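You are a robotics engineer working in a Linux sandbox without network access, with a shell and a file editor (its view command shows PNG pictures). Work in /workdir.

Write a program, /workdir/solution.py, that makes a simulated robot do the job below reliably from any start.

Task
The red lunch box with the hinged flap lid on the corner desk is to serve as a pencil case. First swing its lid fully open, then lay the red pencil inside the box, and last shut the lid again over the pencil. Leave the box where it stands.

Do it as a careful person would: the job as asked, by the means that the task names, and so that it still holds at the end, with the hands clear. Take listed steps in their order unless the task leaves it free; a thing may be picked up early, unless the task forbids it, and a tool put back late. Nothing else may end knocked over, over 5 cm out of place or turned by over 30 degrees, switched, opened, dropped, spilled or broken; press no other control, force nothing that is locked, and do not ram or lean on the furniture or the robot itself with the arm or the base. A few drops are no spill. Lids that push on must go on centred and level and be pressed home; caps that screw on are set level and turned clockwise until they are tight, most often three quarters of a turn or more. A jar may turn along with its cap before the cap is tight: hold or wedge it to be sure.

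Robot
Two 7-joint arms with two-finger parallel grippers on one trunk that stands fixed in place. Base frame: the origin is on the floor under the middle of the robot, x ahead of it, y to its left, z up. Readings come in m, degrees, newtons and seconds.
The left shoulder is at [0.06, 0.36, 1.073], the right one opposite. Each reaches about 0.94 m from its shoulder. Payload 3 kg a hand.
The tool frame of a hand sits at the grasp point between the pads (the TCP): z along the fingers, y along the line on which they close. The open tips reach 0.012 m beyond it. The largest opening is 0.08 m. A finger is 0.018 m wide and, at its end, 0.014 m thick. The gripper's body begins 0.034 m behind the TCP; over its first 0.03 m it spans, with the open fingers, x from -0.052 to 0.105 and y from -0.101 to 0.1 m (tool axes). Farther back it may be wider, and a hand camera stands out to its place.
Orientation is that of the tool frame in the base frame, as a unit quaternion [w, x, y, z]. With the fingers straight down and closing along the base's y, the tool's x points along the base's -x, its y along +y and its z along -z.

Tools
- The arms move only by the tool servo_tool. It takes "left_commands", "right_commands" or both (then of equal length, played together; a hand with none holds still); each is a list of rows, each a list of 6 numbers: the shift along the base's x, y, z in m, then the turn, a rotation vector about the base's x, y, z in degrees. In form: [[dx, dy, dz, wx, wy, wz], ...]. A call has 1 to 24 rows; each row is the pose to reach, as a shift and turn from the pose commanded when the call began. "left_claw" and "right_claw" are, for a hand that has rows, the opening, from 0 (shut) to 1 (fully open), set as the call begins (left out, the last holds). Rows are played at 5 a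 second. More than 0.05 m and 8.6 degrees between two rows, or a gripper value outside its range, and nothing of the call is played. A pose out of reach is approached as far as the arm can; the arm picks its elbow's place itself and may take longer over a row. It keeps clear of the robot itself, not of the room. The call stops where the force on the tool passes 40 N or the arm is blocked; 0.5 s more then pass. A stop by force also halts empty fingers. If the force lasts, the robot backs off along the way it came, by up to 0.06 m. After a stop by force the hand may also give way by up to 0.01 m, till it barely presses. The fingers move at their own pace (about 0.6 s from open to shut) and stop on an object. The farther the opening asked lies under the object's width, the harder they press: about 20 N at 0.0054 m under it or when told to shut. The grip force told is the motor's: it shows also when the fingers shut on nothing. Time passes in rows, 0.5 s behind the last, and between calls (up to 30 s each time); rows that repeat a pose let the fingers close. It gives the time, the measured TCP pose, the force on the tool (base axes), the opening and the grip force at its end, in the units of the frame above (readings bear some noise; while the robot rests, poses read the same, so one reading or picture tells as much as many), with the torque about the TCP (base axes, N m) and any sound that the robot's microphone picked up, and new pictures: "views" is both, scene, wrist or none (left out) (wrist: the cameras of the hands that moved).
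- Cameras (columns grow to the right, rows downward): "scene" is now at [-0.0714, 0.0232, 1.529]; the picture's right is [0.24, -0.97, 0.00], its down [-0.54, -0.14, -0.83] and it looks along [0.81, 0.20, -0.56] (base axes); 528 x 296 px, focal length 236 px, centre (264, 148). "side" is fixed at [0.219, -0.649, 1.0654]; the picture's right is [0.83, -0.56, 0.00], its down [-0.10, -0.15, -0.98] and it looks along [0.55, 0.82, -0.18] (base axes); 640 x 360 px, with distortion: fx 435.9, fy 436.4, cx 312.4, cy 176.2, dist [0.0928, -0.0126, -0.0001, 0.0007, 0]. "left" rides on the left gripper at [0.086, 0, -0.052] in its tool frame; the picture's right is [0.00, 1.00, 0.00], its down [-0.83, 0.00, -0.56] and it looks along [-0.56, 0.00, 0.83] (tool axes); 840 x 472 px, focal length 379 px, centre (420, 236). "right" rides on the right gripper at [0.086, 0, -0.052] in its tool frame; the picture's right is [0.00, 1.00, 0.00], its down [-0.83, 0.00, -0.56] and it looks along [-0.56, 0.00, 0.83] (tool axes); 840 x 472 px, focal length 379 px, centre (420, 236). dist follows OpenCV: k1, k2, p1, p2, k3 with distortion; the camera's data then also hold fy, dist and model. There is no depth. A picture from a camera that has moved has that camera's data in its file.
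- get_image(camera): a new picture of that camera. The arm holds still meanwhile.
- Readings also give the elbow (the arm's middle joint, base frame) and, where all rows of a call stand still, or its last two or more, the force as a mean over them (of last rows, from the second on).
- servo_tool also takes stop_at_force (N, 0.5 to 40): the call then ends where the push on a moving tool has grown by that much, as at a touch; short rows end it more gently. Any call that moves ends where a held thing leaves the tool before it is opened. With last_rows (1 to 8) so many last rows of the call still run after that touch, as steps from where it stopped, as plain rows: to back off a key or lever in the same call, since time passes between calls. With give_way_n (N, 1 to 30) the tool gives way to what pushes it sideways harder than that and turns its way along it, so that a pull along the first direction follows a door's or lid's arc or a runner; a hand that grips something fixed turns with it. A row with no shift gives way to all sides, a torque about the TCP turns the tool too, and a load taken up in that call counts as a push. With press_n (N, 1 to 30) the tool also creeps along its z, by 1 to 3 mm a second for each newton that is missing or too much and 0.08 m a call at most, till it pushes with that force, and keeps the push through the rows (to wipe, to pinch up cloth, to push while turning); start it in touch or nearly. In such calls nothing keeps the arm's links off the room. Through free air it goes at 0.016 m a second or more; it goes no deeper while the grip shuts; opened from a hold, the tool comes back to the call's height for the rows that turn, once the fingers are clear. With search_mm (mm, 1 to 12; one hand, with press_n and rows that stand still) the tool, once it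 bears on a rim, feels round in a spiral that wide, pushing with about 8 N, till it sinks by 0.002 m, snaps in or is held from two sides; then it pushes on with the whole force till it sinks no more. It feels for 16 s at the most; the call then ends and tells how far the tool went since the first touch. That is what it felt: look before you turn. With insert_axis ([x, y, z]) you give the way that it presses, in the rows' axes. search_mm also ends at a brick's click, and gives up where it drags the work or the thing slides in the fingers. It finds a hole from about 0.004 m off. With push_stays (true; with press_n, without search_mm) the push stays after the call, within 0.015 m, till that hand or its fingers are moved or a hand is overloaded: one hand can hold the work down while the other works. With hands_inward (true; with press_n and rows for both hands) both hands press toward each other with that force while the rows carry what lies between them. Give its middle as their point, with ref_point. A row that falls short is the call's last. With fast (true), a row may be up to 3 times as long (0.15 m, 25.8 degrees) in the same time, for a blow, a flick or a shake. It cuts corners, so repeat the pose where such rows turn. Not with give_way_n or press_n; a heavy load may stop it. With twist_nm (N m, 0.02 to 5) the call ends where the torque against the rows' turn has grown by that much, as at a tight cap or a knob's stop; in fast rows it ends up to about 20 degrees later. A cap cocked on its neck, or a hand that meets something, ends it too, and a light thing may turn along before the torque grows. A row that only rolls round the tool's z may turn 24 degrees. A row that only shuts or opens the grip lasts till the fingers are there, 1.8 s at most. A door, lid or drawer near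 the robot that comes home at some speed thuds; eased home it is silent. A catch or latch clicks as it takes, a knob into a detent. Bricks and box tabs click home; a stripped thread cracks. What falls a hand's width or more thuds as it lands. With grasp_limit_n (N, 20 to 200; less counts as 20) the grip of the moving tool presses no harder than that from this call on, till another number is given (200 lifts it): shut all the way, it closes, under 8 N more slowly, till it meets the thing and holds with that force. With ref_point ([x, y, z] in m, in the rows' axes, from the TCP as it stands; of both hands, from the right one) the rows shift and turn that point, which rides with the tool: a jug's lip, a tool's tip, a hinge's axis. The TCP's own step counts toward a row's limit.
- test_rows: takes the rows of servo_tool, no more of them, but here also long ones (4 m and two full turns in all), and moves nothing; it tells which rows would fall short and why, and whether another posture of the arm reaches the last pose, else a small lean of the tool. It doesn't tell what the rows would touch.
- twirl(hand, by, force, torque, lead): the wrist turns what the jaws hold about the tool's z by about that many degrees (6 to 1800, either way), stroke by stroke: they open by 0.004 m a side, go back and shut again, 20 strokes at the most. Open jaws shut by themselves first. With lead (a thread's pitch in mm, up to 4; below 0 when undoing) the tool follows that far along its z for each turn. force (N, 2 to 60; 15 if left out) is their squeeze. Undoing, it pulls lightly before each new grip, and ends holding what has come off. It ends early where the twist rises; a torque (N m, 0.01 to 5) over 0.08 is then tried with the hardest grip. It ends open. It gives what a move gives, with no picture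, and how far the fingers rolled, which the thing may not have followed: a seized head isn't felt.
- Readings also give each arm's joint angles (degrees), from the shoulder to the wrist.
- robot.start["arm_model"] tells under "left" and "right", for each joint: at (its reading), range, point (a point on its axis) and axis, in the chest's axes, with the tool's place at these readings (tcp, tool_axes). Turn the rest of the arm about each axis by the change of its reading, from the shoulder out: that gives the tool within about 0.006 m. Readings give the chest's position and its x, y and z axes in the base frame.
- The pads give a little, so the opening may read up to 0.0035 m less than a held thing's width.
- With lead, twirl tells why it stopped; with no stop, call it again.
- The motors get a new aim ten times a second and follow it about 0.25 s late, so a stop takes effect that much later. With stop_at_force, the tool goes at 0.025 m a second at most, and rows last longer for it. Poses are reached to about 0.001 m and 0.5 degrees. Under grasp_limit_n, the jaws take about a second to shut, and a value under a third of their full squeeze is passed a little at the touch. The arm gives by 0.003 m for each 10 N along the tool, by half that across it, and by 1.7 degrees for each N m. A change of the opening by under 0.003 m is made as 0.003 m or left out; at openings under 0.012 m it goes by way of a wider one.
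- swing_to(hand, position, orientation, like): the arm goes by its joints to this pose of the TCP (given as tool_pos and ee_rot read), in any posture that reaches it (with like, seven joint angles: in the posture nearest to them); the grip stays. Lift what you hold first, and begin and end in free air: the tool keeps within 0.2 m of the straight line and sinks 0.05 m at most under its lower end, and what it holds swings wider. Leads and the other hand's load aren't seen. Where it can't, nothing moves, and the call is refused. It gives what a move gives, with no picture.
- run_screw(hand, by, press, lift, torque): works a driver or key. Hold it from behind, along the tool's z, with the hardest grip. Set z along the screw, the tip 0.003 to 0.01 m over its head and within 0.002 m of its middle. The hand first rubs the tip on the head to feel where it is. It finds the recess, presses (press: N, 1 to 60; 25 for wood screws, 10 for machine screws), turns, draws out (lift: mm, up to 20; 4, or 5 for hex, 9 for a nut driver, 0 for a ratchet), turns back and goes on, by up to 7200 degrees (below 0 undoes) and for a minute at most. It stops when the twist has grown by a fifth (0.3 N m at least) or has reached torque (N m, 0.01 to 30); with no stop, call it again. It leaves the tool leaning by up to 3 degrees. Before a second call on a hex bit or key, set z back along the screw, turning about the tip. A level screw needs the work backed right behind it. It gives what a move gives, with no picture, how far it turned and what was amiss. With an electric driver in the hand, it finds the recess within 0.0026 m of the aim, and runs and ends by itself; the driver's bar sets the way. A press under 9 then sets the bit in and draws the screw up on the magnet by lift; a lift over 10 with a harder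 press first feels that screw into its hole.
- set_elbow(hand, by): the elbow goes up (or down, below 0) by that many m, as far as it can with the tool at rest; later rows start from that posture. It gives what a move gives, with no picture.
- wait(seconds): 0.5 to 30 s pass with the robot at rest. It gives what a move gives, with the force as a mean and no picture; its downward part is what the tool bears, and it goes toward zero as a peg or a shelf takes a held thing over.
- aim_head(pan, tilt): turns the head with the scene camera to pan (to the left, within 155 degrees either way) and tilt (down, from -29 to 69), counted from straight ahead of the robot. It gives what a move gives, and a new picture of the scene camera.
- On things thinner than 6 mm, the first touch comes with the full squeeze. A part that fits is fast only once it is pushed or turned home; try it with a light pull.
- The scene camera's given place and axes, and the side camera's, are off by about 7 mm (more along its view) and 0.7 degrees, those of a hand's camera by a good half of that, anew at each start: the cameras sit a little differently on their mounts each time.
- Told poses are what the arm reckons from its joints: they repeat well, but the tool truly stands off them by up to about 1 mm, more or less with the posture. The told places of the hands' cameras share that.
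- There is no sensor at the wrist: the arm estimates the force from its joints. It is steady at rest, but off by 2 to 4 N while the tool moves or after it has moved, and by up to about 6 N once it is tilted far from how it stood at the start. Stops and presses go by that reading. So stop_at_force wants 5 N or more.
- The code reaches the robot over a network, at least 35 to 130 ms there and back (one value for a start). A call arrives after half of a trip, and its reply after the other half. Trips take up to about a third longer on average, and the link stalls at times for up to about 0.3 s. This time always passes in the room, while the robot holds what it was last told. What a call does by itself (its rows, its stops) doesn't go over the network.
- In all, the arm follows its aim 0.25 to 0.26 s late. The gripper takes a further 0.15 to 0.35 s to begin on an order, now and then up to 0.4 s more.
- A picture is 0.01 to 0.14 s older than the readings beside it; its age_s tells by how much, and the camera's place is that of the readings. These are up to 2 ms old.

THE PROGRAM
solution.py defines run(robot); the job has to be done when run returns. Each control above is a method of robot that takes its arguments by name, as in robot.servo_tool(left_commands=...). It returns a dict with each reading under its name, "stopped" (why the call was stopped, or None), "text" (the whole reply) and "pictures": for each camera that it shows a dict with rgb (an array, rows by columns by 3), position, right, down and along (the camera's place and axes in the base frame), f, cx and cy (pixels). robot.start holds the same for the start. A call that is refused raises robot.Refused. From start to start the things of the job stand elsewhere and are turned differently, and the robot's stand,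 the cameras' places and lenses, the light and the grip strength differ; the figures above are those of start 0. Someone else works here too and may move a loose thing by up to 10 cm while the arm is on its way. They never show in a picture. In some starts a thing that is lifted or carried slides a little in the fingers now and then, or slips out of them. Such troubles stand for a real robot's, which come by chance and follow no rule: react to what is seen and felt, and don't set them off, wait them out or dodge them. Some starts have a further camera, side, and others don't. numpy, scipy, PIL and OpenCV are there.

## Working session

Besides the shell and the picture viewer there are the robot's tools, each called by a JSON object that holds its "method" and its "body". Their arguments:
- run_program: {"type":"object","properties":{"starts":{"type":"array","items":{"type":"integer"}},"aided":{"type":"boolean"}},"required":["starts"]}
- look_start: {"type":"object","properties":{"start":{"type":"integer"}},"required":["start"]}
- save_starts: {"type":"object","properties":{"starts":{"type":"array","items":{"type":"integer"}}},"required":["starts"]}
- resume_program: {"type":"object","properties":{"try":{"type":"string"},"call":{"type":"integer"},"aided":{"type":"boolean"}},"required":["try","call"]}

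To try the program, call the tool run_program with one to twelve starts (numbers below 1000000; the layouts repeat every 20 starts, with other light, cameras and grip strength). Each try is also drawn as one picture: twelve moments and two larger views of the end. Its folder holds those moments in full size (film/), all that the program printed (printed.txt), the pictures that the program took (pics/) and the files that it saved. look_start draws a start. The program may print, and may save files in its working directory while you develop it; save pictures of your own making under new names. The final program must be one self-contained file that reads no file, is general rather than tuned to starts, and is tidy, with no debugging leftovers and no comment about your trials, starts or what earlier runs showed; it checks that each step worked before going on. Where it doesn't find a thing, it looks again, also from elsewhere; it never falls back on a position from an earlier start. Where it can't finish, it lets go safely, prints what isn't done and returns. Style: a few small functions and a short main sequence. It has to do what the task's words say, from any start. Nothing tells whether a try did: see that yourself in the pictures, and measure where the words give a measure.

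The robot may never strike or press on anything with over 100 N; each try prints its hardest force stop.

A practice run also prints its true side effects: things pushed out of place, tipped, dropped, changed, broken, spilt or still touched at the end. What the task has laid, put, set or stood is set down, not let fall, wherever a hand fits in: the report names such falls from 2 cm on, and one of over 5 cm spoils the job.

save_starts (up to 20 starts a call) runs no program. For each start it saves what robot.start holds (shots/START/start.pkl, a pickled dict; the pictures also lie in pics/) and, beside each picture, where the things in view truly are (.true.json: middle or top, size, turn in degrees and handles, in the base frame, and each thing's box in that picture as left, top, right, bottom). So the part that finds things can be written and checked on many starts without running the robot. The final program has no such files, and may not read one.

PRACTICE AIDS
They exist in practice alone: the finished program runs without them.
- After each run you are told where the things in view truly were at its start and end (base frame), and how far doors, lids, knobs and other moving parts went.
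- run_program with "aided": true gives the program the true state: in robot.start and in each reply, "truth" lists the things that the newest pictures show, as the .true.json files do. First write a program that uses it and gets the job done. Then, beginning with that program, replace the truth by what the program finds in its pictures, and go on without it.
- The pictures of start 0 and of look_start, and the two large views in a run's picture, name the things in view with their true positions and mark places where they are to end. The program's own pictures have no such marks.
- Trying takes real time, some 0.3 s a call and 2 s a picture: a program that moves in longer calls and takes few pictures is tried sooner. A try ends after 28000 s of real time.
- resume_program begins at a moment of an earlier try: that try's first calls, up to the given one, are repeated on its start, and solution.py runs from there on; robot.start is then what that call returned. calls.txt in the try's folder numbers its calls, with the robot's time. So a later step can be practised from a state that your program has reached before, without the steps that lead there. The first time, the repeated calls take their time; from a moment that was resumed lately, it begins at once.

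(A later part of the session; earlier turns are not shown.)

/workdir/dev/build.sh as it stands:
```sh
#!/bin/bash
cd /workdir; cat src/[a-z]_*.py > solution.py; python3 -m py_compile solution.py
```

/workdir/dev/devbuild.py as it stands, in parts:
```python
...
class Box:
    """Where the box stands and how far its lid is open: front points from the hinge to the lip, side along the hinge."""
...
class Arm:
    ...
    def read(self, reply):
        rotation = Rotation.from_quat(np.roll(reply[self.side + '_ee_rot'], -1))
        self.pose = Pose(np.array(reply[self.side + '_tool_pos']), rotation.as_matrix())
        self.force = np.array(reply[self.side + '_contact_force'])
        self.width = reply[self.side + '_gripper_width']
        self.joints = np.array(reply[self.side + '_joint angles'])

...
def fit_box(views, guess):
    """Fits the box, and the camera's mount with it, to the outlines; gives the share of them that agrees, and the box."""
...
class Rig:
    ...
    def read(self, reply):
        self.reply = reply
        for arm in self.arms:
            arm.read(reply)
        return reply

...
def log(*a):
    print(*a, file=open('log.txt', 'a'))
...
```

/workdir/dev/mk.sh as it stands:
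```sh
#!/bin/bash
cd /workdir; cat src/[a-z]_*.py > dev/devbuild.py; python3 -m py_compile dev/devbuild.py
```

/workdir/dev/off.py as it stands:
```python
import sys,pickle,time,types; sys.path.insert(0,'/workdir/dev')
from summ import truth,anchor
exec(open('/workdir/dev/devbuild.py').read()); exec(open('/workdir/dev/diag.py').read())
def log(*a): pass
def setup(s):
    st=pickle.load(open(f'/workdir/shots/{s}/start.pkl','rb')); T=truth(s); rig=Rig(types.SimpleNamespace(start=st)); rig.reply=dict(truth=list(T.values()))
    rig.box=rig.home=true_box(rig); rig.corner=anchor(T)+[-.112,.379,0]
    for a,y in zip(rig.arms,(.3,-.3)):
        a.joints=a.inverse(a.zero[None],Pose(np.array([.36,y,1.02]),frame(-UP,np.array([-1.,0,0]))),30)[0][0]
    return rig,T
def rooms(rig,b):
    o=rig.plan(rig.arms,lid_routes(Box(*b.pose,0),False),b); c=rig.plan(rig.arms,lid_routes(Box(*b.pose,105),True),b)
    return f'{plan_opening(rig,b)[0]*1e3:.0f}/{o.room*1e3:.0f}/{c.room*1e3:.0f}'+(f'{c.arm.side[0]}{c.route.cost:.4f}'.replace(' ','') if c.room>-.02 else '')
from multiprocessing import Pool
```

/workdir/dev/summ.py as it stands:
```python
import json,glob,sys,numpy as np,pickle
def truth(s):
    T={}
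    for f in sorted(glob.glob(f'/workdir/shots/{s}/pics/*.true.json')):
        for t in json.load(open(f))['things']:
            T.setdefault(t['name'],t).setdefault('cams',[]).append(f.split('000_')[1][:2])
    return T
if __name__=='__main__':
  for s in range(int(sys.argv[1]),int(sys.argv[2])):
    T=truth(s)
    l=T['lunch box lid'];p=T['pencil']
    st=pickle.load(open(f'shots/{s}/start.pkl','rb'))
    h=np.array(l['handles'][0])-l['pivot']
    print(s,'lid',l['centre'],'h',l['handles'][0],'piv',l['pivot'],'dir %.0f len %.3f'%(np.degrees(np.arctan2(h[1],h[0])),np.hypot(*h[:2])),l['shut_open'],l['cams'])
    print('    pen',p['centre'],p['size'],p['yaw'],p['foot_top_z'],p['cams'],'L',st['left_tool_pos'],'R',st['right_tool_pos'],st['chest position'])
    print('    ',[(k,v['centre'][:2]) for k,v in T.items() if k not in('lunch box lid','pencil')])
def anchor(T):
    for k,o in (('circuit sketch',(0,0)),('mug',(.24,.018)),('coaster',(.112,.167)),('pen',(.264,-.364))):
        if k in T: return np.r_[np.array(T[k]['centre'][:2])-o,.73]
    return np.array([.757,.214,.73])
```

{"method": "run_program", "body": {"starts": [50010,51011,52012,53013,54014,55015,56016,57017,58018,59019], "aided": false}}

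```text
start 50010: the program ran to its end; ended at 935 s after 565 calls; force stops 12, the hardest at 41 N; side effects: none; picture: runs/100_start50010/film.png
truly, at the start (base frame, m): lunch box lid middle [0.765, -0.197, 0.797], turned to -0.0 degrees (shut 0.0, open 105.0); pencil middle [0.764, 0.098, 0.734], turned -139.0 degrees; circuit sketch middle [0.707, 0.114, 0.73], its own corners [[0.599, 0.132, 0.73], [0.681, 0.008, 0.73], [0.814, 0.096, 0.73], [0.733, 0.22, 0.73]], 100% lying open; memory card box middle [0.819, 0.281, 0.741], turned 20.0 degrees; mug cover middle [0.965, 0.129, 0.834], turned 0.0 degrees; coaster middle [0.819, 0.281, 0.732], turned 0.0 degrees
truly, at the end (base frame, m): lunch box lid middle [0.73, -0.186, 0.801], turned to 2.6 degrees (shut 0.0, open 105.0); pencil middle [0.764, 0.098, 0.734], turned -139.0 degrees
truly, parts that move: lunch box lid turns from 0 (shut) to 105 (open) degrees: -0 at the start, -0 to 2.6 on the way, 2.6 at the end; office chair seat turns from 0 (shut) to 360 (open) degrees: -0 at the start, -0 to -0 on the way, -0 at the end
Not done: opening the lid, laying the pencil in the box, shutting the lid, leaving the box in its place (16 attempts have failed).

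start 51011: the program ran to its end; ended at 379 s after 219 calls; force stops 1, the hardest at 40 N; side effects: none; picture: runs/100_start51011/film.png
truly, at the start (base frame, m): lunch box lid middle [0.677, -0.123, 0.797], turned to -0.0 degrees (shut 0.0, open 105.0); pencil middle [0.76, 0.134, 0.734], turned 123.0 degrees; circuit sketch middle [0.657, 0.114, 0.73], its own corners [[0.549, 0.132, 0.73], [0.631, 0.008, 0.73], [0.764, 0.096, 0.73], [0.683, 0.22, 0.73]], 100% lying open; lunch box middle [0.677, -0.12, 0.752], turned 6.0 degrees
truly, at the end (base frame, m): lunch box lid middle [0.679, -0.123, 0.797], turned to -0.0 degrees (shut 0.0, open 105.0); pencil middle [0.671, -0.112, 0.738], turned -143.0 degrees
truly, parts that move: lunch box lid turns from 0 (shut) to 105 (open) degrees: -0 at the start, -0 to 105 on the way, -0 at the end; office chair seat turns from 0 (shut) to 360 (open) degrees: -0 at the start, -0 to -0 on the way, -0 at the end; silver first monitor turns from 0 (shut) to 25 (open) degrees: 0 at the start, 0 to 0 on the way, 0 at the end
Once more: the right hand was stopped on its way.
Once more: the pencil is not between the fingers.

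start 52012: the program ran to its end; ended at 285 s after 174 calls; force stops 0; side effects: none; picture: runs/100_start52012/film.png
truly, at the start (base frame, m): lunch box lid middle [0.553, -0.216, 0.797], turned to -0.0 degrees (shut 0.0, open 105.0); pencil middle [0.619, 0.006, 0.734], turned 111.0 degrees; fleece wrap middle [0.72, -0.561, 0.79], its own corners [[1.017, -0.641, 0.765], [0.535, -0.287, 0.658], [0.639, -0.547, 0.42], [0.918, -0.683, 0.594]], 17% lying open; lunch box middle [0.554, -0.214, 0.752], turned -25.0 degrees
truly, at the end (base frame, m): lunch box lid middle [0.547, -0.216, 0.797], turned to -0.0 degrees (shut 0.0, open 105.0); pencil middle [0.535, -0.24, 0.738], turned 154.0 degrees; lunch box middle [0.548, -0.214, 0.752], turned -26.0 degrees; circuit sketch middle [0.557, 0.064, 0.73], its own corners [[0.45, 0.082, 0.73], [0.531, -0.041, 0.73], [0.665, 0.046, 0.73], [0.584, 0.17, 0.73]], 100% lying open; timing sketch middle [0.612, -0.168, 0.73], its own corners [[0.591, -0.321, 0.73], [0.741, -0.252, 0.73], [0.632, -0.016, 0.73], [0.482, -0.085, 0.731]], 100% lying open; memory card box middle [0.669, 0.231, 0.741], turned 20.0 degrees; coaster middle [0.669, 0.231, 0.732], turned 0.0 degrees
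truly, parts that move: lunch box lid turns from 0 (shut) to 105 (open) degrees: -0 at the start, -0 to 105 on the way, -0 at the end; office chair seat turns from 0 (shut) to 360 (open) degrees: -0 at the start, -0 to -0 on the way, -0 at the end; silver first monitor turns from 0 (shut) to 25 (open) degrees: 0 at the start, 0 to 0 on the way, 0 at the end
Once more: the right hand was stopped on its way.

start 53013: the program ran to its end; ended at 373 s after 206 calls; force stops 0; side effects: none; picture: runs/100_start53013/film.png
truly, at the start (base frame, m): lunch box lid middle [0.771, -0.162, 0.797], turned to -0.0 degrees (shut 0.0, open 105.0); pencil middle [0.767, 0.085, 0.734], turned -50.0 degrees; circuit sketch middle [0.707, 0.064, 0.73], its own corners [[0.599, 0.082, 0.73], [0.681, -0.042, 0.73], [0.814, 0.046, 0.73], [0.733, 0.17, 0.731]], 100% lying open; memory card box middle [0.819, 0.231, 0.741], turned 20.0 degrees; coaster middle [0.819, 0.231, 0.732], turned 0.0 degrees; mug cover middle [0.965, 0.079, 0.834], turned 0.0 degrees; mug middle [0.947, 0.082, 0.773], turned 170.0 degrees; test wire middle [0.934, 0.084, 0.731]
truly, at the end (base frame, m): lunch box lid middle [0.769, -0.152, 0.797], turned to -0.0 degrees (shut 0.0, open 105.0); pencil middle [0.767, -0.179, 0.738], turned -13.0 degrees
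truly, parts that move: lunch box lid turns from 0 (shut) to 105 (open) degrees: -0 at the start, -0 to 105 on the way, -0 at the end; office chair seat turns from 0 (shut) to 360 (open) degrees: -0 at the start, -0 to -0 on the way, -0 at the end; silver first monitor turns from 0 (shut) to 25 (open) degrees: 0 at the start, 0 to 0 on the way, 0 at the end

start 54014: the program ran to its end; ended at 305 s after 179 calls; force stops 0; side effects: none; picture: runs/100_start54014/film.png
truly, at the start (base frame, m): lunch box lid middle [0.716, -0.044, 0.797], turned to -0.0 degrees (shut 0.0, open 105.0); pencil middle [0.709, 0.283, 0.734], turned -49.0 degrees; circuit sketch middle [0.707, 0.214, 0.73], its own corners [[0.599, 0.232, 0.73], [0.681, 0.108, 0.73], [0.814, 0.196, 0.73], [0.733, 0.32, 0.73]], 100% lying open
truly, at the end (base frame, m): lunch box lid middle [0.715, -0.04, 0.797], turned to -0.0 degrees (shut 0.0, open 105.0); pencil middle [0.725, -0.013, 0.738], turned -27.0 degrees
truly, parts that move: lunch box lid turns from 0 (shut) to 105 (open) degrees: -0 at the start, -0 to 105 on the way, -0 at the end; silver first monitor turns from 0 (shut) to 25 (open) degrees: 0 at the start, 0 to 0 on the way, 0 at the end

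start 55015: the program ran to its end; ended at 398 s after 218 calls; force stops 2, the hardest at 40 N; side effects: none; picture: runs/100_start55015/film.png
truly, at the start (base frame, m): lunch box lid middle [0.709, -0.141, 0.797], turned to -0.0 degrees (shut 0.0, open 105.0); pencil middle [0.654, 0.193, 0.734], turned -94.0 degrees; circuit sketch middle [0.657, 0.114, 0.73], its own corners [[0.549, 0.132, 0.73], [0.631, 0.008, 0.73], [0.764, 0.096, 0.73], [0.683, 0.22, 0.73]], 100% lying open; memory card box middle [0.769, 0.281, 0.741], turned 20.0 degrees; lunch box middle [0.706, -0.142, 0.752], turned 109.0 degrees; coaster middle [0.769, 0.281, 0.732], turned 0.0 degrees
truly, at the end (base frame, m): lunch box lid middle [0.707, -0.142, 0.797], turned to -0.0 degrees (shut 0.0, open 105.0); pencil middle [0.719, -0.14, 0.738], turned -41.0 degrees; lunch box top [0.705, -0.143, 0.734], turned 110.0 degrees; circuit sketch middle [0.657, 0.114, 0.73], its own corners [[0.55, 0.132, 0.73], [0.631, 0.008, 0.73], [0.765, 0.096, 0.73], [0.683, 0.22, 0.73]], 100% lying open
truly, parts that move: lunch box lid turns from 0 (shut) to 105 (open) degrees: -0 at the start, -0 to 105 on the way, -0 at the end; office chair seat turns from 0 (shut) to 360 (open) degrees: -0 at the start, -0 to -0 on the way, -0 at the end; silver first monitor turns from 0 (shut) to 25 (open) degrees: 0 at the start, 0 to 0 on the way, 0 at the end

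start 56016: the program ran to its end; ended at 330 s after 198 calls; force stops 0; side effects: none; picture: runs/100_start56016/film.png
truly, at the start (base frame, m): lunch box lid middle [0.716, 0.039, 0.797], turned to -0.0 degrees (shut 0.0, open 105.0); pencil middle [0.71, 0.287, 0.734], turned 149.0 degrees; fleece wrap middle [0.87, -0.361, 0.79], its own corners [[1.167, -0.441, 0.765], [0.685, -0.087, 0.658], [0.789, -0.347, 0.42], [1.068, -0.483, 0.594]], 17% lying open; lunch box middle [0.717, 0.037, 0.752], turned -155.0 degrees; timing sketch middle [0.762, 0.032, 0.73], its own corners [[0.741, -0.121, 0.73], [0.891, -0.052, 0.73], [0.782, 0.184, 0.73], [0.633, 0.115, 0.731]], 100% lying open
truly, at the end (base frame, m): lunch box lid middle [0.716, 0.038, 0.797], turned to -0.0 degrees (shut 0.0, open 105.0); pencil middle [0.703, 0.062, 0.738], turned -155.0 degrees; lunch box top [0.717, 0.036, 0.734], turned -154.0 degrees
truly, parts that move: lunch box lid turns from 0 (shut) to 105 (open) degrees: -0 at the start, -0 to 105 on the way, -0 at the end; silver first monitor turns from 0 (shut) to 25 (open) degrees: 0 at the start, 0 to 0 on the way, 0 at the end

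start 57017: the program ran to its end; ended at 407 s after 225 calls; force stops 2, the hardest at 40 N; side effects: none; picture: runs/100_start57017/film.png
truly, at the start (base frame, m): lunch box lid middle [0.837, -0.017, 0.797], turned to -0.0 degrees (shut 0.0, open 105.0); pencil middle [0.678, 0.291, 0.734], turned 18.0 degrees; timing sketch middle [0.762, -0.018, 0.73], its own corners [[0.741, -0.171, 0.73], [0.891, -0.102, 0.73], [0.782, 0.134, 0.73], [0.633, 0.065, 0.731]], 100% lying open; circuit sketch middle [0.707, 0.214, 0.73], its own corners [[0.599, 0.232, 0.73], [0.681, 0.108, 0.73], [0.814, 0.196, 0.73], [0.733, 0.32, 0.73]], 100% lying open; lunch box middle [0.837, -0.02, 0.752], turned -179.0 degrees
truly, at the end (base frame, m): lunch box lid middle [0.827, -0.013, 0.797], turned to -0.0 degrees (shut 0.0, open 105.0); pencil middle [0.812, 0.013, 0.738], turned -1.0 degrees; lunch box top [0.827, -0.015, 0.734], turned 179.0 degrees
truly, parts that move: lunch box lid turns from 0 (shut) to 105 (open) degrees: -0 at the start, -0 to 105 on the way, -0 at the end; silver first monitor turns from 0 (shut) to 25 (open) degrees: 0 at the start, 0 to 0 on the way, 0 at the end; office chair seat turns from 0 (shut) to 360 (open) degrees: -0 at the start, -0 to -0 on the way, -0 at the end

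start 58018: the program ran to its end; ended at 968 s after 609 calls; force stops 9, the hardest at 42 N; side effects: none; picture: runs/100_start58018/film.png
truly, at the start (base frame, m): lunch box lid middle [0.754, -0.211, 0.797], turned to -0.0 degrees (shut 0.0, open 105.0); pencil middle [0.746, 0.133, 0.734], turned -172.0 degrees; lunch box middle [0.753, -0.213, 0.752], turned 153.0 degrees; timing sketch middle [0.762, -0.168, 0.73], its own corners [[0.741, -0.321, 0.73], [0.891, -0.252, 0.73], [0.782, -0.016, 0.73], [0.633, -0.084, 0.731]], 100% lying open
truly, at the end (base frame, m): lunch box lid middle [0.759, -0.207, 0.797], turned to -0.0 degrees (shut 0.0, open 105.0); pencil middle [0.746, 0.133, 0.734], turned -171.0 degrees
truly, parts that move: lunch box lid turns from 0 (shut) to 105 (open) degrees: -0 at the start, -0 to 0.4 on the way, -0 at the end
Not done: opening the lid, laying the pencil in the box, shutting the lid, leaving the box in its place (16 attempts have failed).

start 59019: the program ran to its end; ended at 373 s after 200 calls; force stops 1, the hardest at 40 N; side effects: none; picture: runs/100_start59019/film.png
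truly, at the start (base frame, m): lunch box lid middle [0.695, -0.105, 0.797], turned to -0.0 degrees (shut 0.0, open 105.0); pencil middle [0.551, 0.116, 0.734], turned -130.0 degrees; fleece wrap middle [0.77, -0.461, 0.79], its own corners [[1.067, -0.541, 0.765], [0.585, -0.187, 0.658], [0.689, -0.447, 0.42], [0.968, -0.583, 0.594]], 17% lying open; lunch box middle [0.698, -0.105, 0.752], turned -91.0 degrees; circuit sketch middle [0.607, 0.164, 0.73], its own corners [[0.499, 0.182, 0.73], [0.581, 0.058, 0.73], [0.714, 0.146, 0.73], [0.633, 0.27, 0.73]], 100% lying open; silver first monitor middle [0.975, 0.389, 1.245], turned to 0.0 degrees (shut 0.0, open 25.0); timing sketch middle [0.662, -0.068, 0.73], its own corners [[0.641, -0.221, 0.73], [0.791, -0.152, 0.73], [0.682, 0.084, 0.73], [0.532, 0.015, 0.731]], 100% lying open; memory card box middle [0.719, 0.331, 0.741], turned 20.0 degrees; mug cover middle [0.865, 0.179, 0.834], turned 0.0 degrees
truly, at the end (base frame, m): lunch box lid middle [0.696, -0.105, 0.797], turned to -0.0 degrees (shut 0.0, open 105.0); pencil middle [0.668, -0.104, 0.738], turned -91.0 degrees; lunch box top [0.699, -0.105, 0.734], turned -91.0 degrees; circuit sketch middle [0.607, 0.164, 0.73], its own corners [[0.499, 0.182, 0.73], [0.581, 0.058, 0.73], [0.714, 0.146, 0.73], [0.633, 0.27, 0.73]], 100% lying open
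truly, parts that move: lunch box lid turns from 0 (shut) to 105 (open) degrees: -0 at the start, -0 to 105 on the way, -0 at the end; silver first monitor turns from 0 (shut) to 25 (open) degrees: 0 at the start, 0 to 0 on the way, 0 at the end; office chair seat turns from 0 (shut) to 360 (open) degrees: -0 at the start, -0 to -0 on the way, -0 at the end
```

View /workdir/runs/100_start58018/film.png

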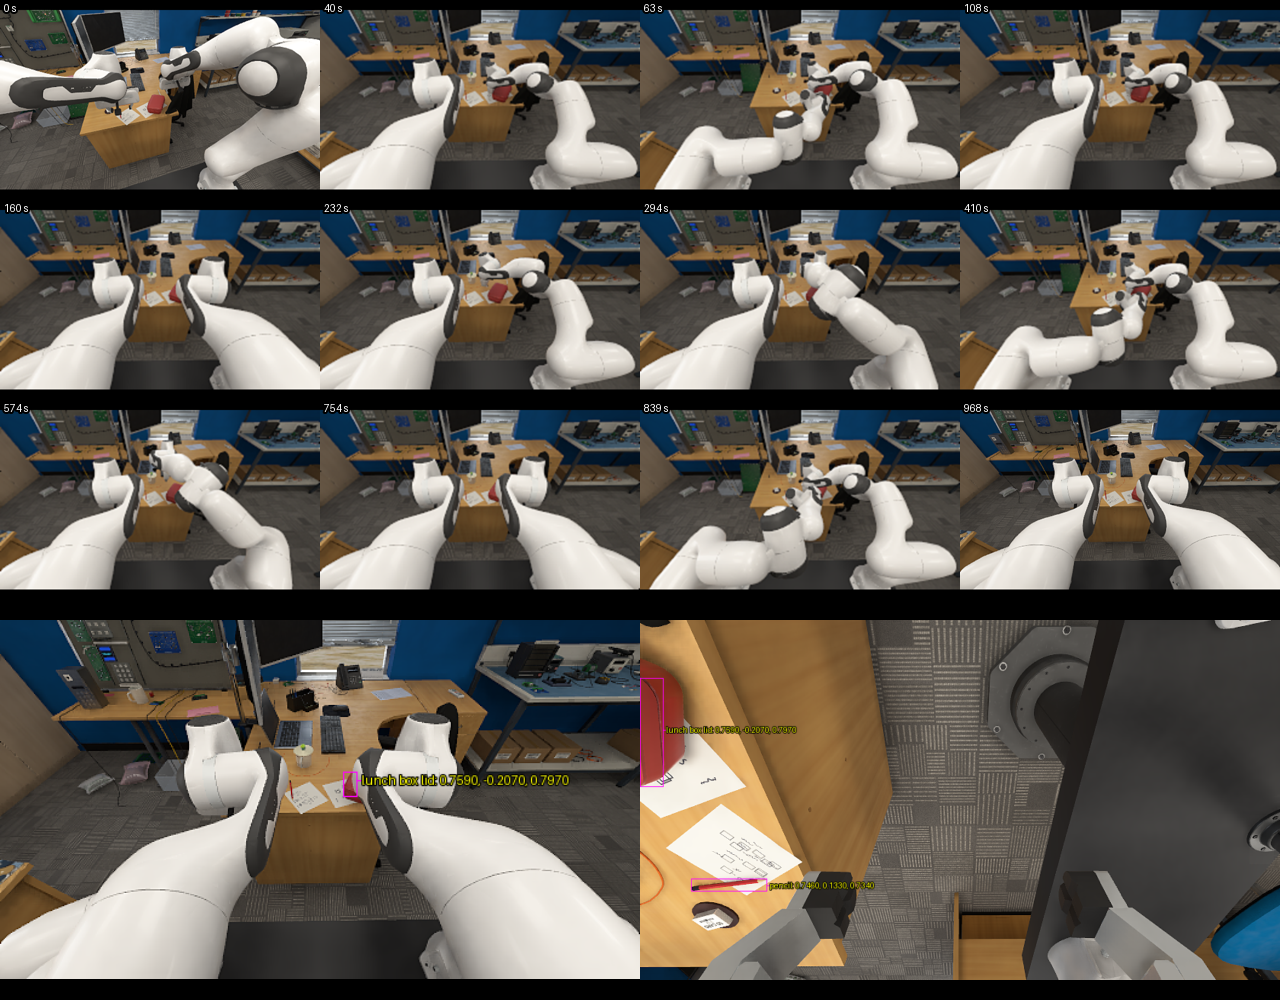

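```bash
cd /workdir; cat src/g_catch.py; sed -n 1,30p src/c_routes.py; bash dev/build.sh; ls dev/old | head -50; ls *.md dev/*.md 2>/dev/null
```

```text
# ---------------------------------------------------------------- the catch

def plan_opening(rig, box):
    """Which hand lifts the lip and how, and at which end of the box the other hand holds against it."""
    choices = []
    for arm, end, pitch, flip in product(rig.arms, (box.side, -box.side), (2, 8), (1, -1)):
        if end[0] < .6 and end[1] * np.sign(arm.points[0, 1]) < .75:
            hook = rig.plan([arm], [hook_route(box, end, pitch, flip)], box, prefer=.05)
            if hook.room > -.03:
                brace = rig.plan([rig.other(arm)], brace_routes(box, end), box, hook.postures[-1])
                choices.append((min(hook.room + .005, brace.room, .012) - .0006 * pitch + .001 * flip, end, hook))
    log('  opening', sorted((round(c[0] * 1e3), c[2].arm.side[0]) for c in choices)[::-1][:3])  #DEV
    return max(choices, key=lambda choice: choice[0], default=(-1, None, None))


def strain_catch(rig, box, end, lifter, holder, idle):
    """Clamps the box between the hands, ever harder, and lifts the lip till its pull is gone."""
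    seat, axis, most, lifted = lifter.aim, np.cross(UP, end), 0, 0
    out = []  #DEV
    for k, size in enumerate((9, 16, 23, 28, 31, 33, 34, 35, 35, 36, 36, 36, 36)):
        hold, pull = holder.force - idle[holder], lifter.force - idle[lifter]
        before, lifted, most = lifted, lifter.pose.p[2] - seat.p[2], max(most, -pull[2])
        out.append(f'{hold @ end:.0f},{hold[2]:.0f}/{-pull[2]:.0f}/{lifted * 1e3:.0f}/{state(rig)[0][0]}')  #DEV
        if lifter.width < .052 or lifted > .005 and (lifted - before > .0037 or -pull[2] < .3 * most):
            break
        load = (hold - pull * [1, 1, 0]) * [.5, .5, 1]
        wanted = size * unit(end - .3 * box.front + .72 * min(k, 1) * UP)
        push = np.clip((wanted - load) * 5e-4, -.004, .004)
        rise = np.clip(min(.001 + .0004 * k + .001 * max(0, k - 5), .011) - lifted, -.002, .003)
        upright = turn(axis, -twist(seat, lifter.pose) @ axis) @ lifter.aim.R
        goals = {holder: [shifted(holder.aim, -push)], lifter: [Pose(lifter.aim.p + [*push[:2], rise], upright)]}
        if not rig.move(goals, step=.0012) and k:
            break
    log('   ', *out, lifter.width, state(rig))  #DEV


def free_catch(rig):
    box = rig.box
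    score, end, hook = plan_opening(rig, box)
    if score < -.025:
        raise Failed('the lip is out of reach')
    lifter, hook = rig.set_out([hook.arm], [hook.route], prefer=.05)
    check_box(rig, lifter)
    rig.lead(lifter, hook.poses[1:2], step=.02, claw=.08)
    rig.settle(lifter, .08)
    rig.lead(lifter, hook.poses[2:], step=.004)
    rig.grip(lifter, .05, grasp_limit_n=32)
    if lifter.width < .054:
        raise Failed('the lip is not between the fingers')
    holder, brace = rig.set_out([rig.other(lifter)], brace_routes(box, end))
    log('   seat', np.round((lifter.pose.p - hook.poses[2].p) * 1e3, 1), np.round(twist(hook.poses[2], lifter.pose), 1), lifter.width, state(rig))  #DEV
    rig.lead(holder, brace.poses[1:2], step=.02, claw=0)
    rig.settle(holder, 0)
    idle = {arm: arm.force for arm in rig.arms}
    rig.move({holder: brace.poses[2:]}, step=.004)
    strain_catch(rig, box, end, lifter, holder, idle)
    rest = Pose(np.r_[lifter.pose.p[:2], min(lifter.pose.p[2], hook.poses[2].p[2] + .006)], hook.poses[2].R)
    rig.move({holder: [shifted(holder.pose, .002 * end)], lifter: [rest]}, step=.003)
    rig.move({holder: [shifted(holder.aim, .025 * end), brace.poses[0]]})
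    rig.grip(lifter, .08)
    rig.move({lifter: [shifted(rest, .02 * box.front), hook.poses[0]]}, step=.02)
    park(rig, holder)


# ---------------------------------------------------------------- routes of the hands

def hook_route(box, end, pitch, flip, roll=11):
    """Jaws round the lip, rolled toward the given end so that the pad on that side comes just under it."""
    R = lean(box.front, pitch) @ lean(end, roll) @ frame(-UP, flip * box.front)
    p = box.hinge + .1402 * box.front + .031 * np.sin(np.radians(roll)) * UP - .0033 * end - R @ [-.009 * flip, 0, -.005]
    poses = [Pose(p + .02 * box.front + .08 * UP, R), Pose(p + .015 * box.front, R), Pose(p, R)]
    return Route(poses, (0, 0, 0), abs(pitch - 3) * 6e-4, snug=.02)


def brace_route(box, end, outward, spin, rearward):
    """A corner of the shut fingers' tip comes against the end of the box, just under the rim of its base."""
    camera = end * np.sin(np.radians(spin)) - box.front * np.cos(np.radians(spin))
    R = lean(-box.front, rearward) @ lean(end, outward) @ frame(-UP, camera)
    corner = min((R @ [x, y, .012] for x in (-.009, .009) for y in (-.014, .014)), key=(end + .1 * UP).dot)
    p = box.hinge + .108 * box.front + .104 * end - .005 * UP - corner
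    poses = [Pose(p + .07 * end + .06 * UP, R), Pose(p + .02 * end, R), Pose(p, R)]
    return Route(poses, (0, 0, 0), abs(rearward) * 2e-4)


def brace_routes(box, end):
    slants = [(34, spin, rearward) for spin in (10, 30, 50) for rearward in (-10, 0, 7)] + [(42, 52, 0), (40, 32, 9)]
    return [brace_route(box, end, *slant) for slant in slants]


def fork_pose(box, angle, bearing, dip, aside, depth, overlap, inside, flip):
    """Jaws astride the lid's front edge, and the opening that leaves a little play.

solution_079.py
src_072
src_076
src_078
src_080
```

{"method": "run_program", "body": {"starts": [50010,58018], "aided": true}}

```text
start 50010: the program ran to its end; ended at 297 s after 174 calls; force stops 0; side effects: none; picture: runs/101_start50010/film.png
truly, at the start (base frame, m): lunch box lid middle [0.765, -0.197, 0.797], turned to -0.0 degrees (shut 0.0, open 105.0); pencil middle [0.764, 0.098, 0.734], turned -139.0 degrees; circuit sketch middle [0.707, 0.114, 0.73], its own corners [[0.599, 0.132, 0.73], [0.681, 0.008, 0.73], [0.814, 0.096, 0.73], [0.733, 0.22, 0.73]], 100% lying open; memory card box middle [0.819, 0.281, 0.741], turned 20.0 degrees; mug cover middle [0.965, 0.129, 0.834], turned 0.0 degrees; coaster middle [0.819, 0.281, 0.732], turned 0.0 degrees
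truly, at the end (base frame, m): lunch box lid middle [0.761, -0.199, 0.797], turned to -0.0 degrees (shut 0.0, open 105.0); pencil middle [0.776, -0.181, 0.738], turned 136.0 degrees; lunch box top [0.76, -0.201, 0.734], turned 136.0 degrees
truly, parts that move: lunch box lid turns from 0 (shut) to 105 (open) degrees: -0 at the start, -0 to 105 on the way, -0 at the end; office chair seat turns from 0 (shut) to 360 (open) degrees: -0 at the start, -0 to -0 on the way, -0 at the end

start 58018: the program ran to its end; ended at 474 s after 275 calls; force stops 2, the hardest at 40 N; side effects: none; picture: runs/101_start58018/film.png
truly, at the start (base frame, m): lunch box lid middle [0.754, -0.211, 0.797], turned to -0.0 degrees (shut 0.0, open 105.0); pencil middle [0.746, 0.133, 0.734], turned -172.0 degrees; lunch box middle [0.753, -0.213, 0.752], turned 153.0 degrees; timing sketch middle [0.762, -0.168, 0.73], its own corners [[0.741, -0.321, 0.73], [0.891, -0.252, 0.73], [0.782, -0.016, 0.73], [0.633, -0.084, 0.731]], 100% lying open
truly, at the end (base frame, m): lunch box lid middle [0.755, -0.209, 0.797], turned to -0.0 degrees (shut 0.0, open 105.0); pencil middle [0.766, -0.177, 0.738], turned 153.0 degrees; lunch box top [0.754, -0.211, 0.734], turned 153.0 degrees
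truly, parts that move: lunch box lid turns from 0 (shut) to 105 (open) degrees: -0 at the start, -0 to 105 on the way, -0 at the end; silver first monitor turns from 0 (shut) to 25 (open) degrees: 0 at the start, 0 to 0 on the way, 0 at the end
```

```bash
cd /workdir; for s in 50010 58018; do echo == $s; grep -v ' plan \|  off ' runs/101_start$s/log.txt | cut -c1-330 | sed '/  swing/q'; done
```

```text
== 50010
corner [0.601 0.501 0.73 ] [0.60546971 0.49125474 0.73      ]
  survey [0.95 0.86] [ 762.4 -198.2   44.8   -0.5] [-0.1  1.3  0.  -0.5]
  opening [(3, 'r'), (1, 'r')]
  here 0.001
  opening [(3, 'r'), (1, 'r')]
  check [-7. 36. 40.]
   seat [0.1 0.3 0.7] [-0.8 -0.5 -0.1] 0.0587 ((-0.0, [0.712, -0.251, 0.776]), (136.0, 1))
    2,-0/0/1/-0.0 11,2/2/1/0.0 14,6/2/-0/0.0 19,12/7/0/0.1 21,11/4/8/4.1 0.0587 ((4.1, [0.713, -0.253, 0.775]), (137.0, 0))
  survey [0.94] [ 758.6 -198.9   46.3    2.3] [ 0.2  1.   0.1 -0.3]
  here 0.007
  check [-6. 34. 50.]
  release [-0.2 -4.1  2.9] [-0.2 -3.6  3.2] 0.0799
  swing (0.0696, ((2.6, [0.71, -0.251, 0.775]), (136.0, 0))) 70/14/-0,-1 70/25/-1,-1 70/36/-2,-0 70/48/-1,-1 70/59/-0,-2 70/70/-1,-1 70/82/-2,-1 70/93/-2,-1 70/105/-1,-0 ((105.0, [0.709, -0.252, 0.774]), (136.0, 0))
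== 58018
corner [0.603 0.449 0.73 ] [0.6033217  0.43892457 0.73      ]
  survey [0.96 0.91] [ 753.8 -212.4   62.9   -0.6] [ 0.5 -0.1  0.1 -0.6]
  opening [(7, 'r'), (5, 'r'), (1, 'r')]
  here 0.01
  opening [(7, 'r'), (5, 'r'), (1, 'r')]
  check [-16.   6.   7.]
   seat [0.7 0.4 0.2] [-0.1 -0.1  0.1] 0.0597 ((-0.0, [0.72, -0.275, 0.776]), (153.0, 1))
   !! stopped in row 3 (right hand): the force on the tool passed its limit at 40 N (the readings are from after the stop); the commanded pose is now the measured one []
    1,1/-0/0/-0.0 11,2/1/1/0.0 15,5/2/0/0.0 21,11/8/1/0.1 23,14/10/0/0.1 27,18/13/1/0.1 28,20/16/2/0.1 27,20/18/4/0.2 30,21/21/6/0.2 27,22/21/6/0.1 29,22/24/8/0.1 0.0587 ((0.0, [0.721, -0.282, 0.774]), (153.0, 4))
   refused it found no way there; nothing moved [  -1.1   63.6   38.3   60.7  -51.2   69.6 -203.5] [-130.  -56.  130.   69.   42.   73.   98.] [-27.3 -66.5  54.  159.2  49.   79.3 -10.2]
  survey [0.98] [ 749.  -197.    63.9   -0.4] [ 0.6 -0.7 -0.  -0.4]
  opening [(7, 'r'), (5, 'r'), (1, 'r')]
  here 0.01
  opening [(7, 'r'), (5, 'r'), (1, 'r')]
  check [-17.   7.   8.]
   seat [0.4 0.1 0.9] [-0.2 -0.6  0.1] 0.0589 ((-0.0, [0.717, -0.261, 0.777]), (154.0, 1))
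    4,2/-1/1/-0.0 10,2/2/1/-0.0 13,6/2/1/0.0 20,9/2/-0/0.1 22,15/7/-0/0.1 25,19/10/1/0.1 25,19/12/2/0.1 28,20/19/4/0.1 26,21/22/4/0.1 6,2/4/7/0.1 0.0606 ((0.1, [0.716, -0.269, 0.777]), (155.0, 2))
   refused it found no way there; nothing moved [  -0.7   64.3   39.8   60.7  -52.8   69.6 -202.9] [-128.  -56.  130.   69.   41.   73.   98.] [-27.1 -66.5  54.  159.4  49.1  79.2 -10.3]
  survey [0.99] [ 744.9 -183.3   63.5   -0.4] [ 0.7 -0.7  0.2 -0.4]
  opening [(7, 'r'), (6, 'r'), (2, 'r')]
  here 0.01
  opening [(7, 'r'), (6, 'r'), (2, 'r')]
  check [-17.   7.   7.]
   seat [ 0.5  0.2 -0. ] [-0.6 -0.4  0.1] 0.0589 ((-0.0, [0.712, -0.248, 0.776]), (154.0, 1))
   !! stopped in row 2 (left hand): the force on the tool passed its limit at 40 N (the readings are from after the stop); the commanded pose is now the measured one []
    3,-1/1/0/-0.0 11,0/2/0/0.0 15,6/7/-1/0.1 21,12/11/0/0.1 22,15/14/1/0.1 25,18/15/1/0.1 25,18/17/3/0.2 0.0589 ((3.5, [0.715, -0.255, 0.775]), (155.0, 0))
  survey [0.99] [ 742.2 -188.    64.6    2.2] [ 0.2 -0.6  0.1 -0.4]
  here 0.016
  check [-11.  -8.  -7.]
  release [ 1.8 -3.4 10.2] [ 1.8 -1.9  4.3] 0.0798
  swing (0.0698, ((2.6, [0.711, -0.252, 0.775]), (154.0, 0))) 70/14/0,-0 70/26/-0,-0 70/37/-2,-1 70/48/-2,0 70/58/-3,-0 70/69/-5,-1 70/79/-7,-1 70/91/-7,-0 70/103/-5,-1 ((105.0, [0.711, -0.258, 0.775]), (155.0, 0))
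```

```bash
cd /workdir; cat > dev/p6.py <<'EOF'
exec(open('/workdir/dev/off.py').read())
import json,glob
def load(f):
    j=json.load(open(f+'.json')); v=dict(j); v['rgb']=cv2.imread(f+'.png')[...,::-1].copy()
    for k in ('position','right','down','along'): v[k]=np.array(v[k])
    return v
for run,guess in (('100_start50010',Box(.763,-.199,45)),('100_start58018',Box(.753,-.213,63))):
    d=f'/workdir/runs/{run}/pics/'
    ns=sorted((int(f.split('/')[-1].split('_')[0]),f[:-4]) for f in glob.glob(d+'*t.png'))
    ns=[n for n in ns if n[0]>0]; i=0
    while i<len(ns)-2:
        if ns[i+2][0]-ns[i][0]<=9 and len({f[-4:] for _,f in ns[i:i+3]})==1 and ns[i+1][0]-ns[i][0]<=5:
            s,b=fit_box([load(f) for _,f in ns[i:i+3]],guess); guess=b
            print(run,ns[i][0],round(s,2),np.round(b.pose*[1e3,1e3,1],1),round(b.angle,1)); i+=3
        else: print('   single',ns[i][1].split('/')[-1]); i+=1
EOF
bash dev/mk.sh; python3 dev/p6.py
```

```text
   single 005_left
100_start50010 11 0.95 [ 762.5 -198.1   44.8] -0.5
   single 025_right
100_start50010 63 0.96 [ 766.4 -174.7   42.5] -0.3
100_start50010 86 0.92 [ 730.6 -199.6   62.9] -0.4
   single 099_right
100_start50010 135 0.96 [ 729.5 -185.8   56.6] -0.7
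   single 148_right
100_start50010 175 0.92 [ 715.6 -188.8   56.9] -0.3
   single 187_right
100_start50010 218 0.98 [ 712.8 -172.3   57.3] -0.3
100_start50010 237 0.94 [ 739.6 -199.7   59.5] -0.4
   single 249_right
100_start50010 279 0.97 [ 735.  -183.1   59.5] -0.2
   single 291_right
100_start50010 321 0.98 [ 731.7 -158.1   54.9] -0.5
   single 333_right
100_start50010 366 0.98 [ 732.1 -137.1   53.8] -0.5
100_start50010 385 0.38 [ 749.8 -189.3   64. ] -11.9
   single 397_right
100_start50010 430 0.97 [ 735.1 -185.1   59.9] -0.4
   single 442_right
100_start50010 471 0.98 [ 729.3 -164.6   58.3] -0.3
   single 482_right
100_start50010 513 0.98 [ 726.7 -144.1   55.9] -0.3
100_start50010 532 0.4 [ 746.8 -188.8   62.5] -10.4
   single 544_right
100_start50010 574 0.97 [ 733.8 -184.1   58.4] -0.5
   single 585_right
100_start50010 608 0.95 [ 728.9 -186.9   60.2] 2.4
   single 005_left
100_start58018 11 0.96 [ 753.9 -212.6   62.9] -0.7
   single 025_right
100_start58018 65 0.99 [ 750.4 -197.7   62.5] -0.6
   single 078_right
100_start58018 115 1.0 [ 747.3 -184.3   61.7] -0.4
   single 127_right
100_start58018 162 0.99 [ 745.  -170.6   62.7] -0.3
   single 174_right
100_start58018 207 0.99 [ 736.2 -154.7   61.6] -0.3
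100_start58018 226 0.54 [ 757.9 -211.5   62.9] -34.4
   single 238_right
100_start58018 273 0.6 [ 750.3 -201.    60.5] -37.6
   single 285_right
100_start58018 317 0.43 [ 745.8 -182.7   61.3] -29.7
   single 329_right
100_start58018 361 0.44 [ 741.9 -168.8   62.2] -27.0
   single 373_right
100_start58018 406 0.45 [ 738.8 -153.3   62.6] -32.3
100_start58018 427 0.99 [ 765.  -203.6   63.4] -0.5
   single 438_right
100_start58018 472 0.99 [ 761.5 -190.1   62.5] -0.4
   single 483_right
100_start58018 516 0.99 [ 757.9 -177.7   62.5] -0.4
   single 528_right
100_start58018 561 0.99 [ 753.5 -163.1   61.6] -0.2
   single 572_right
100_start58018 605 0.99 [ 748.9 -143.6   57.3] -0.2
100_start58018 625 0.94 [ 755.8 -141.2   56.9] -0.3
100_start58018 634 0.99 [ 756.1 -140.6   56.8] -0.3
100_start58018 653 0.51 [ 759.8 -206.3   63.4] -72.2
```

```bash
cd /workdir; wc -l dev/e*.py | paste -sd' ' | fold -w 200; for i in 5 9 13 17 21 25 29 33 37 41 45 49 53; do echo "--- e$i"; head -c 700 dev/e$i.py; echo; done | cut -c1-170 | head -170
```

```text
    25 dev/e1.py     30 dev/e10.py     31 dev/e11.py     38 dev/e12.py     40 dev/e13.py     41 dev/e14.py     41 dev/e15.py     23 dev/e16.py     33 dev/e17.py     25 dev/e18.py     44 dev/e19.py    
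 21 dev/e2.py     35 dev/e20.py     42 dev/e21.py     39 dev/e22.py     30 dev/e23.py     39 dev/e24.py     39 dev/e25.py     37 dev/e26.py     41 dev/e27.py     47 dev/e28.py     45 dev/e29.py     31
 dev/e3.py     38 dev/e30.py     47 dev/e31.py     23 dev/e32.py     30 dev/e33.py     38 dev/e34.py     21 dev/e35.py     35 dev/e36.py     35 dev/e37.py     37 dev/e38.py     22 dev/e39.py     25 de
v/e4.py     20 dev/e40.py     73 dev/e41.py     62 dev/e42.py     32 dev/e43.py      9 dev/e44.py     69 dev/e45.py     69 dev/e46.py     69 dev/e47.py     15 dev/e48.py     20 dev/e5.py     13 dev/e5
0.py     21 dev/e51.py     41 dev/e52.py      8 dev/e53.py     37 dev/e6.py     33 dev/e7.py     24 dev/e8.py     14 dev/e9.py   1797 total
--- e5
def run(robot):
    L, A = Arm(robot, 'left'), Arm(robot, 'right')
    X = np.array([1., 0, 0]); Y = np.array([0, 1., 0])
    def say(t): print(t, L.p, np.round((L.p - L.cp) * 1000, 1), L.f, 'R', L.r['right_contact_force'], state(L.r)[1])
    def rub(name, p, R, ds):
        L.go(p + UP * .04, R, claw=0); L.go(p + UP * .012, step=.01); say(name + ' free')
        L.go(p - UP * .02, step=.002, stop_at_force=8); say('touch')
        b = L.p - UP * .007; L.go(b, step=.003); say('load')
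        for d in ds:
            L.go(b + Y * d, step=.002); say(' slide %s' % d)
        L.go(L.cp + UP * .04)
    L.go(L.p * [1, 1, 0] + [-.1, 0, .95], claw=0)
    rub('desk flat', np.array([.57, .30, .743]), f
--- e9
def run(robot):
    L, A = Arm(robot, 'left'), Arm(robot, 'right')
    a = np.array([-.03, -1, 0]); n = np.array([-1, .03, 0])
    def say(t, r):
        L.read(r); A.read(r); s = state(r); l = thing(r, 'lunch box lid')
        print(t, 'L', L.p, L.f, 'R', A.p[1], A.f, 'W %.1f' % (1000 * (L.p[1] - A.p[1])), l and (l['now'], l['handles']), s[1], [l for l in r['text'].split('\n') if 'click
    say('0', robot.wait(seconds=.5))
    for k in range(8):
        say('push %d' % k, robot.servo_tool(left_commands=[list(a * .002 * i) + [0, 0, 0] for i in (1, 2)]))
    robot.get_image(camera='left')
    for k in range(4):
        say('up %d' % k, robot.servo_tool(left_commands=[[0
--- e13
def run(robot):
    L, A = Arm(robot, 'left'), Arm(robot, 'right')
    lid = thing(robot.start, 'lunch box lid')
    piv = np.array(lid['pivot']); h = np.array(lid['handles'][0]); n = unit((h - piv) * [1, 1, 0]); a = -np.cross(UP, n)
    B = np.array([n, a, UP])
    def tilted(u, deg): return frame(u * np.sin(np.radians(deg)) - UP * np.cos(np.radians(deg)), UP)
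    f0 = np.zeros(3); t0 = np.zeros(3); g0 = np.zeros(3)
    def say(t, r):
        L.read(r); A.read(r); s = state(r)
        print(t, 'Lf', np.round(B @ (L.f - f0), 1), 'T', np.round(B @ (np.array(r['left_wrist_torque']) - t0), 2), 'Rf', np.round(B @ (A.f - g0), 1), 'err', np.round(B @ 
--- e17
def run(robot):
    L, A = Arm(robot, 'left'), Arm(robot, 'right')
    lid = thing(robot.start, 'lunch box lid')
    piv = np.array(lid['pivot']); h = np.array(lid['handles'][0]); n = unit((h - piv) * [1, 1, 0]); a = -np.cross(UP, n)
    B = np.array([n, a, UP]); ax = np.cross(n, UP)
    def tilted(u, deg): return frame(u * np.sin(np.radians(deg)) - UP * np.cos(np.radians(deg)), UP)
    def say(t, r):
        L.read(r); A.read(r); s = state(r)
        print(t, 'Lf', np.round(B @ L.f, 1), 'Lz', L.p[2], 'Rf', np.round(B @ A.f, 1), 'T', np.round(B @ np.array(r['right_wrist_torque']), 2), 'Rz', A.p[2], 'w', A.w, s[
--- e21
np.set_printoptions(suppress=True, linewidth=200)
def run(robot):
    L, A = Arm(robot, 'left'), Arm(robot, 'right')
    lid = thing(robot.start, 'lunch box lid')
    piv = np.array(lid['pivot']); h = np.array(lid['handles'][0]); n = unit(np.cross(lid['axis'], UP)); n = n * np.sign(n @ (h - piv)); a = -np.cross(UP, n)
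    B = np.array([n, a, UP]); ax = np.cross(n, UP)
    def tilted(u, deg): return frame(u * np.sin(np.radians(deg)) - UP * np.cos(np.radians(deg)), UP)
    def say(t, r):
        L.read(r); A.read(r); s = state(r)
        print(t, 'Lf', np.round(B @ L.f, 1), 'Lp', np.round(B @ (L.p - piv) * 1000, 1), 'Rf', np.round(B @ A.f, 1), 'T', np.round(B @ np.array(r['right_wrist_torque']
--- e25
np.set_printoptions(suppress=True, linewidth=200)
def run(robot):
    L, A = Arm(robot, 'left'), Arm(robot, 'right')
    lid = thing(robot.start, 'lunch box lid')
    piv = np.array(lid['pivot']); h = np.array(lid['handles'][0]); n = unit((h - piv) * [1, 1, 0]); a = -np.cross(UP, n)
    B = np.array([n, a, UP]); ax = np.cross(n, UP)
    def zt(deg): return -a * np.sin(np.radians(deg)) - UP * np.cos(np.radians(deg))
    e = np.array([.009, 0, .012])
    def say(t, r):
        L.read(r); A.read(r); s = state(r)
        print(t, 'Lf', np.round(B @ L.f, 1), 'edge', np.round(B @ (L.p + L.R @ e - piv) * 1000, 1), 'Rf', np.round(B @ A.f, 1), 'T', np.round(B @ np.array(r['right_wrist_
--- e29
np.set_printoptions(suppress=True, linewidth=200)
import builtins
def run(robot):
    global print
    print = lambda *a, **k: None
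    L, A = Arm(robot, 'left'), Arm(robot, 'right')
    def boxframe(r):
        lid = thing(r, 'lunch box lid')
        piv = np.array(lid['pivot']); h = np.array(lid['handles'][0]); n = unit((h - piv) * [1, 1, 0]); a = -np.cross(UP, n)
        return piv, n, a
    piv, n, a = boxframe(robot.start); piv0, n0, a0 = piv, n, a
    def zt(deg): return -a * np.sin(np.radians(deg)) - UP * np.cos(np.radians(deg))
    Rs = frame(a * .5 - UP * .866, UP)
    def stop(off): return piv0 + n0 * .072 - a0 * (.105 + off) - Rs @ [.009, 0, .012] + UP * .004
    A.go(stop(.03) + 
--- e33
def run(robot):
    rig = Rig(robot); box = true_box(rig)
    rig.corner = find_desk_corner(robot.start['pictures']['scene'], box.middle)
    for arm in rig.arms: park(rig, arm, box, 0)
    score, end, hook, brace = plan_opening(rig, box)
    lifter, holder = hook.arm, brace.arm
    rig.set_out(hook, claw=.08)
    rig.lead(lifter, hook.route.poses[1:2], step=.02); rig.lead(lifter, hook.route.poses[2:3], step=.004)
    rig.grip(lifter, .05, grasp_limit_n=200)
    rig.set_out(brace, claw=0)
    inward = .35 * box.front - end; B = np.array([box.front, end, UP])
    for o in TESTS:
        route = brace_route(box, end, *o[:3]); top = shifted(route.poses[2], UP * o[3] - box.front * o[4])
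        
--- e37
def run(robot):
    rig = Rig(robot); box = true_box(rig)
    rig.corner = find_desk_corner(robot.start['pictures']['scene'], box.middle)
    for arm in rig.arms: park(rig, arm, box, 0)
    score, end, hook, brace = plan_opening(rig, box)
    lifter, holder = hook.arm, brace.arm
    log(round(score, 3), hook.route.note, brace.route.note, round(np.degrees(box.pose[2]) + 90) % 360, 'endsign', round(end @ box.side))
    rig.set_out(hook, claw=.08)
    rig.lead(lifter, hook.route.poses[1:2], step=.02); rig.lead(lifter, hook.route.poses[2:3], step=.004)
    rig.grip(lifter, .05, grasp_limit_n=200)
    rig.set_out(brace, claw=0)
    inward = .3 * box.front - end; B = np.array([box.front, end, UP])
--- e41
def pry_pose(box, end, pitch, flip, deep=.014, near=.014, far=.049):
    B = np.column_stack([box.front, end, UP])
    down = np.array([-np.sin(np.radians(pitch)), 0, -np.cos(np.radians(pitch))])
    lip = np.array([.146, near, .002]) + .0024 / abs(down[0]) * down
    wall = np.array([.1395 - .137 * deep, far, -deep])
    y = unit(B @ (wall - lip))
    z = unit(B @ down - y * (B @ down @ y))
    R = frame(z, flip * np.cross(y, z) * np.sign(np.cross(y, z) @ box.front))
    width = np.linalg.norm(wall - lip) - .014
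    return Pose(box.hinge + B @ lip + y * width / 2 - R @ [-.009 * flip, 0, .012], R), width, box.hinge + B @ wall

def pried(box, end, pose, wall, degrees):
    T = turn(np.cross(U
--- e45
def hookv(box, end, pitch, roll, yaw, off, flip=1):
    R = turn(np.cross(end, box.front), yaw) @ lean(box.front, pitch) @ lean(end, roll) @ frame(-UP, flip * box.front)
    ledge = box.hinge + box.lid_axes(0) @ [.1405 + off + .031 * np.sin(np.radians(yaw)), 0, .031 * np.sin(np.radians(roll))] - .0033 * end
    p = ledge - R @ [-.009 * flip, 0, -.005]
    return Route([Pose(p + .02 * box.front + .08 * UP, R), Pose(p + .015 * box.front, R), Pose(p, R)], (0, 0, 0), 0, None)

def press_home(rig, box):
    spot = box.hinge + .12 * box.front + .042 * UP
    routes = [Route([Pose(spot + h * UP, lean(np.array([-1., 0, 0]), l) @ frame(-UP, turn(UP, y) @ [1, 0, 0])) for h in (.05, .012, -.012)], (0, 
--- e49

--- e53
def run(robot):
    rig = Rig(robot); arm = rig.arms[1]; R0 = arm.aim.R
    for slant, w, off in ((15, .07, 0), (15, .04, 0), (15, .0, 0), (30, .07, 0), (0, .0, 0), (0, .04, 0), (15, .07, .03), (0, .07, .03), (0, .07, 0)):
        b = true_box(rig); R = lean([-1, 0, 0], slant) @ R0; spot = np.r_[b.middle[:2], .805] + off * b.side
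        rig.move({arm: [tip_down(spot + .01 * UP, R)]}, claw=w); rig.grip(arm, w)
        ok = rig.move({arm: [tip_down(spot - .003 * UP, R)]}, step=.003)
        print(slant, w, off, ok, arm.force, np.round((true_box(rig).middle - b.middle) * 1e3))
        rig.move({arm: [tip_down(spot + .01 * UP, R)]})
head: cannot open 'dev/e49.py' for reading: No such file or directory
```

```bash
cd /workdir; cat > dev/cs.py <<'EOF'
import glob,re,sys
for r in sys.argv[1:]:
  for d in sorted(glob.glob(f'/workdir/runs/{r}_start*')):
    try: L=open(d+'/log.txt').read().split('\n')
    except: continue
    out=[]
    for l in L:
        m=re.findall(r'(-?\d+),(-?\d+)/(-?\d+)/(-?\d+)/(-?[\d.]+)',l)
        if len(m)>=2 and l.startswith('    '):
            a=re.search(r'\(\((-?[\d.]+),',l); ok=a and float(a.group(1))>1
            out.append(f"{'OK' if ok else 'no'}:{max(int(x[1]) for x in m)}/{max(int(x[2]) for x in m)}")
    print(d.split('/')[-1],*out)
EOF
python3 dev/cs.py 080 081 082 083 084 085 088 101
```

```text
080_start104 OK:14/7
080_start124 OK:15/10
080_start2004 OK:16/12
081_start2004
082_start2004
083_start2004
084_start100 OK:12/5
084_start101 no:22/13 no:3/2 OK:19/10
084_start102 OK:10/5
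084_start106 OK:23/6
084_start108 OK:12/4
084_start109 OK:12/11
084_start113 OK:15/11
084_start114 OK:21/18
084_start116 OK:12/5
084_start117 no:22/20 OK:16/16
084_start144 OK:20/10
084_start164 OK:10/7
085_start101 no:22/20 no:20/19 OK:21/14
085_start117 OK:21/18
085_start22 OK:21/16
085_start31 no:20/15 OK:15/8
085_start40 no:18/16 no:22/23 OK:20/19
085_start43 OK:21/14
085_start50 no:14/10 no:16/12 OK:19/11
085_start77 no:21/20 OK:18/17
088_start28014 no:21/18 no:21/22 no:22/21 no:22/17 OK:20/14
088_start30000 OK:10/6
088_start35012 OK:12/0
088_start38018 OK:21/20
101_start50010 OK:12/7
101_start58018 no:22/24 no:21/22 OK:18/17
```

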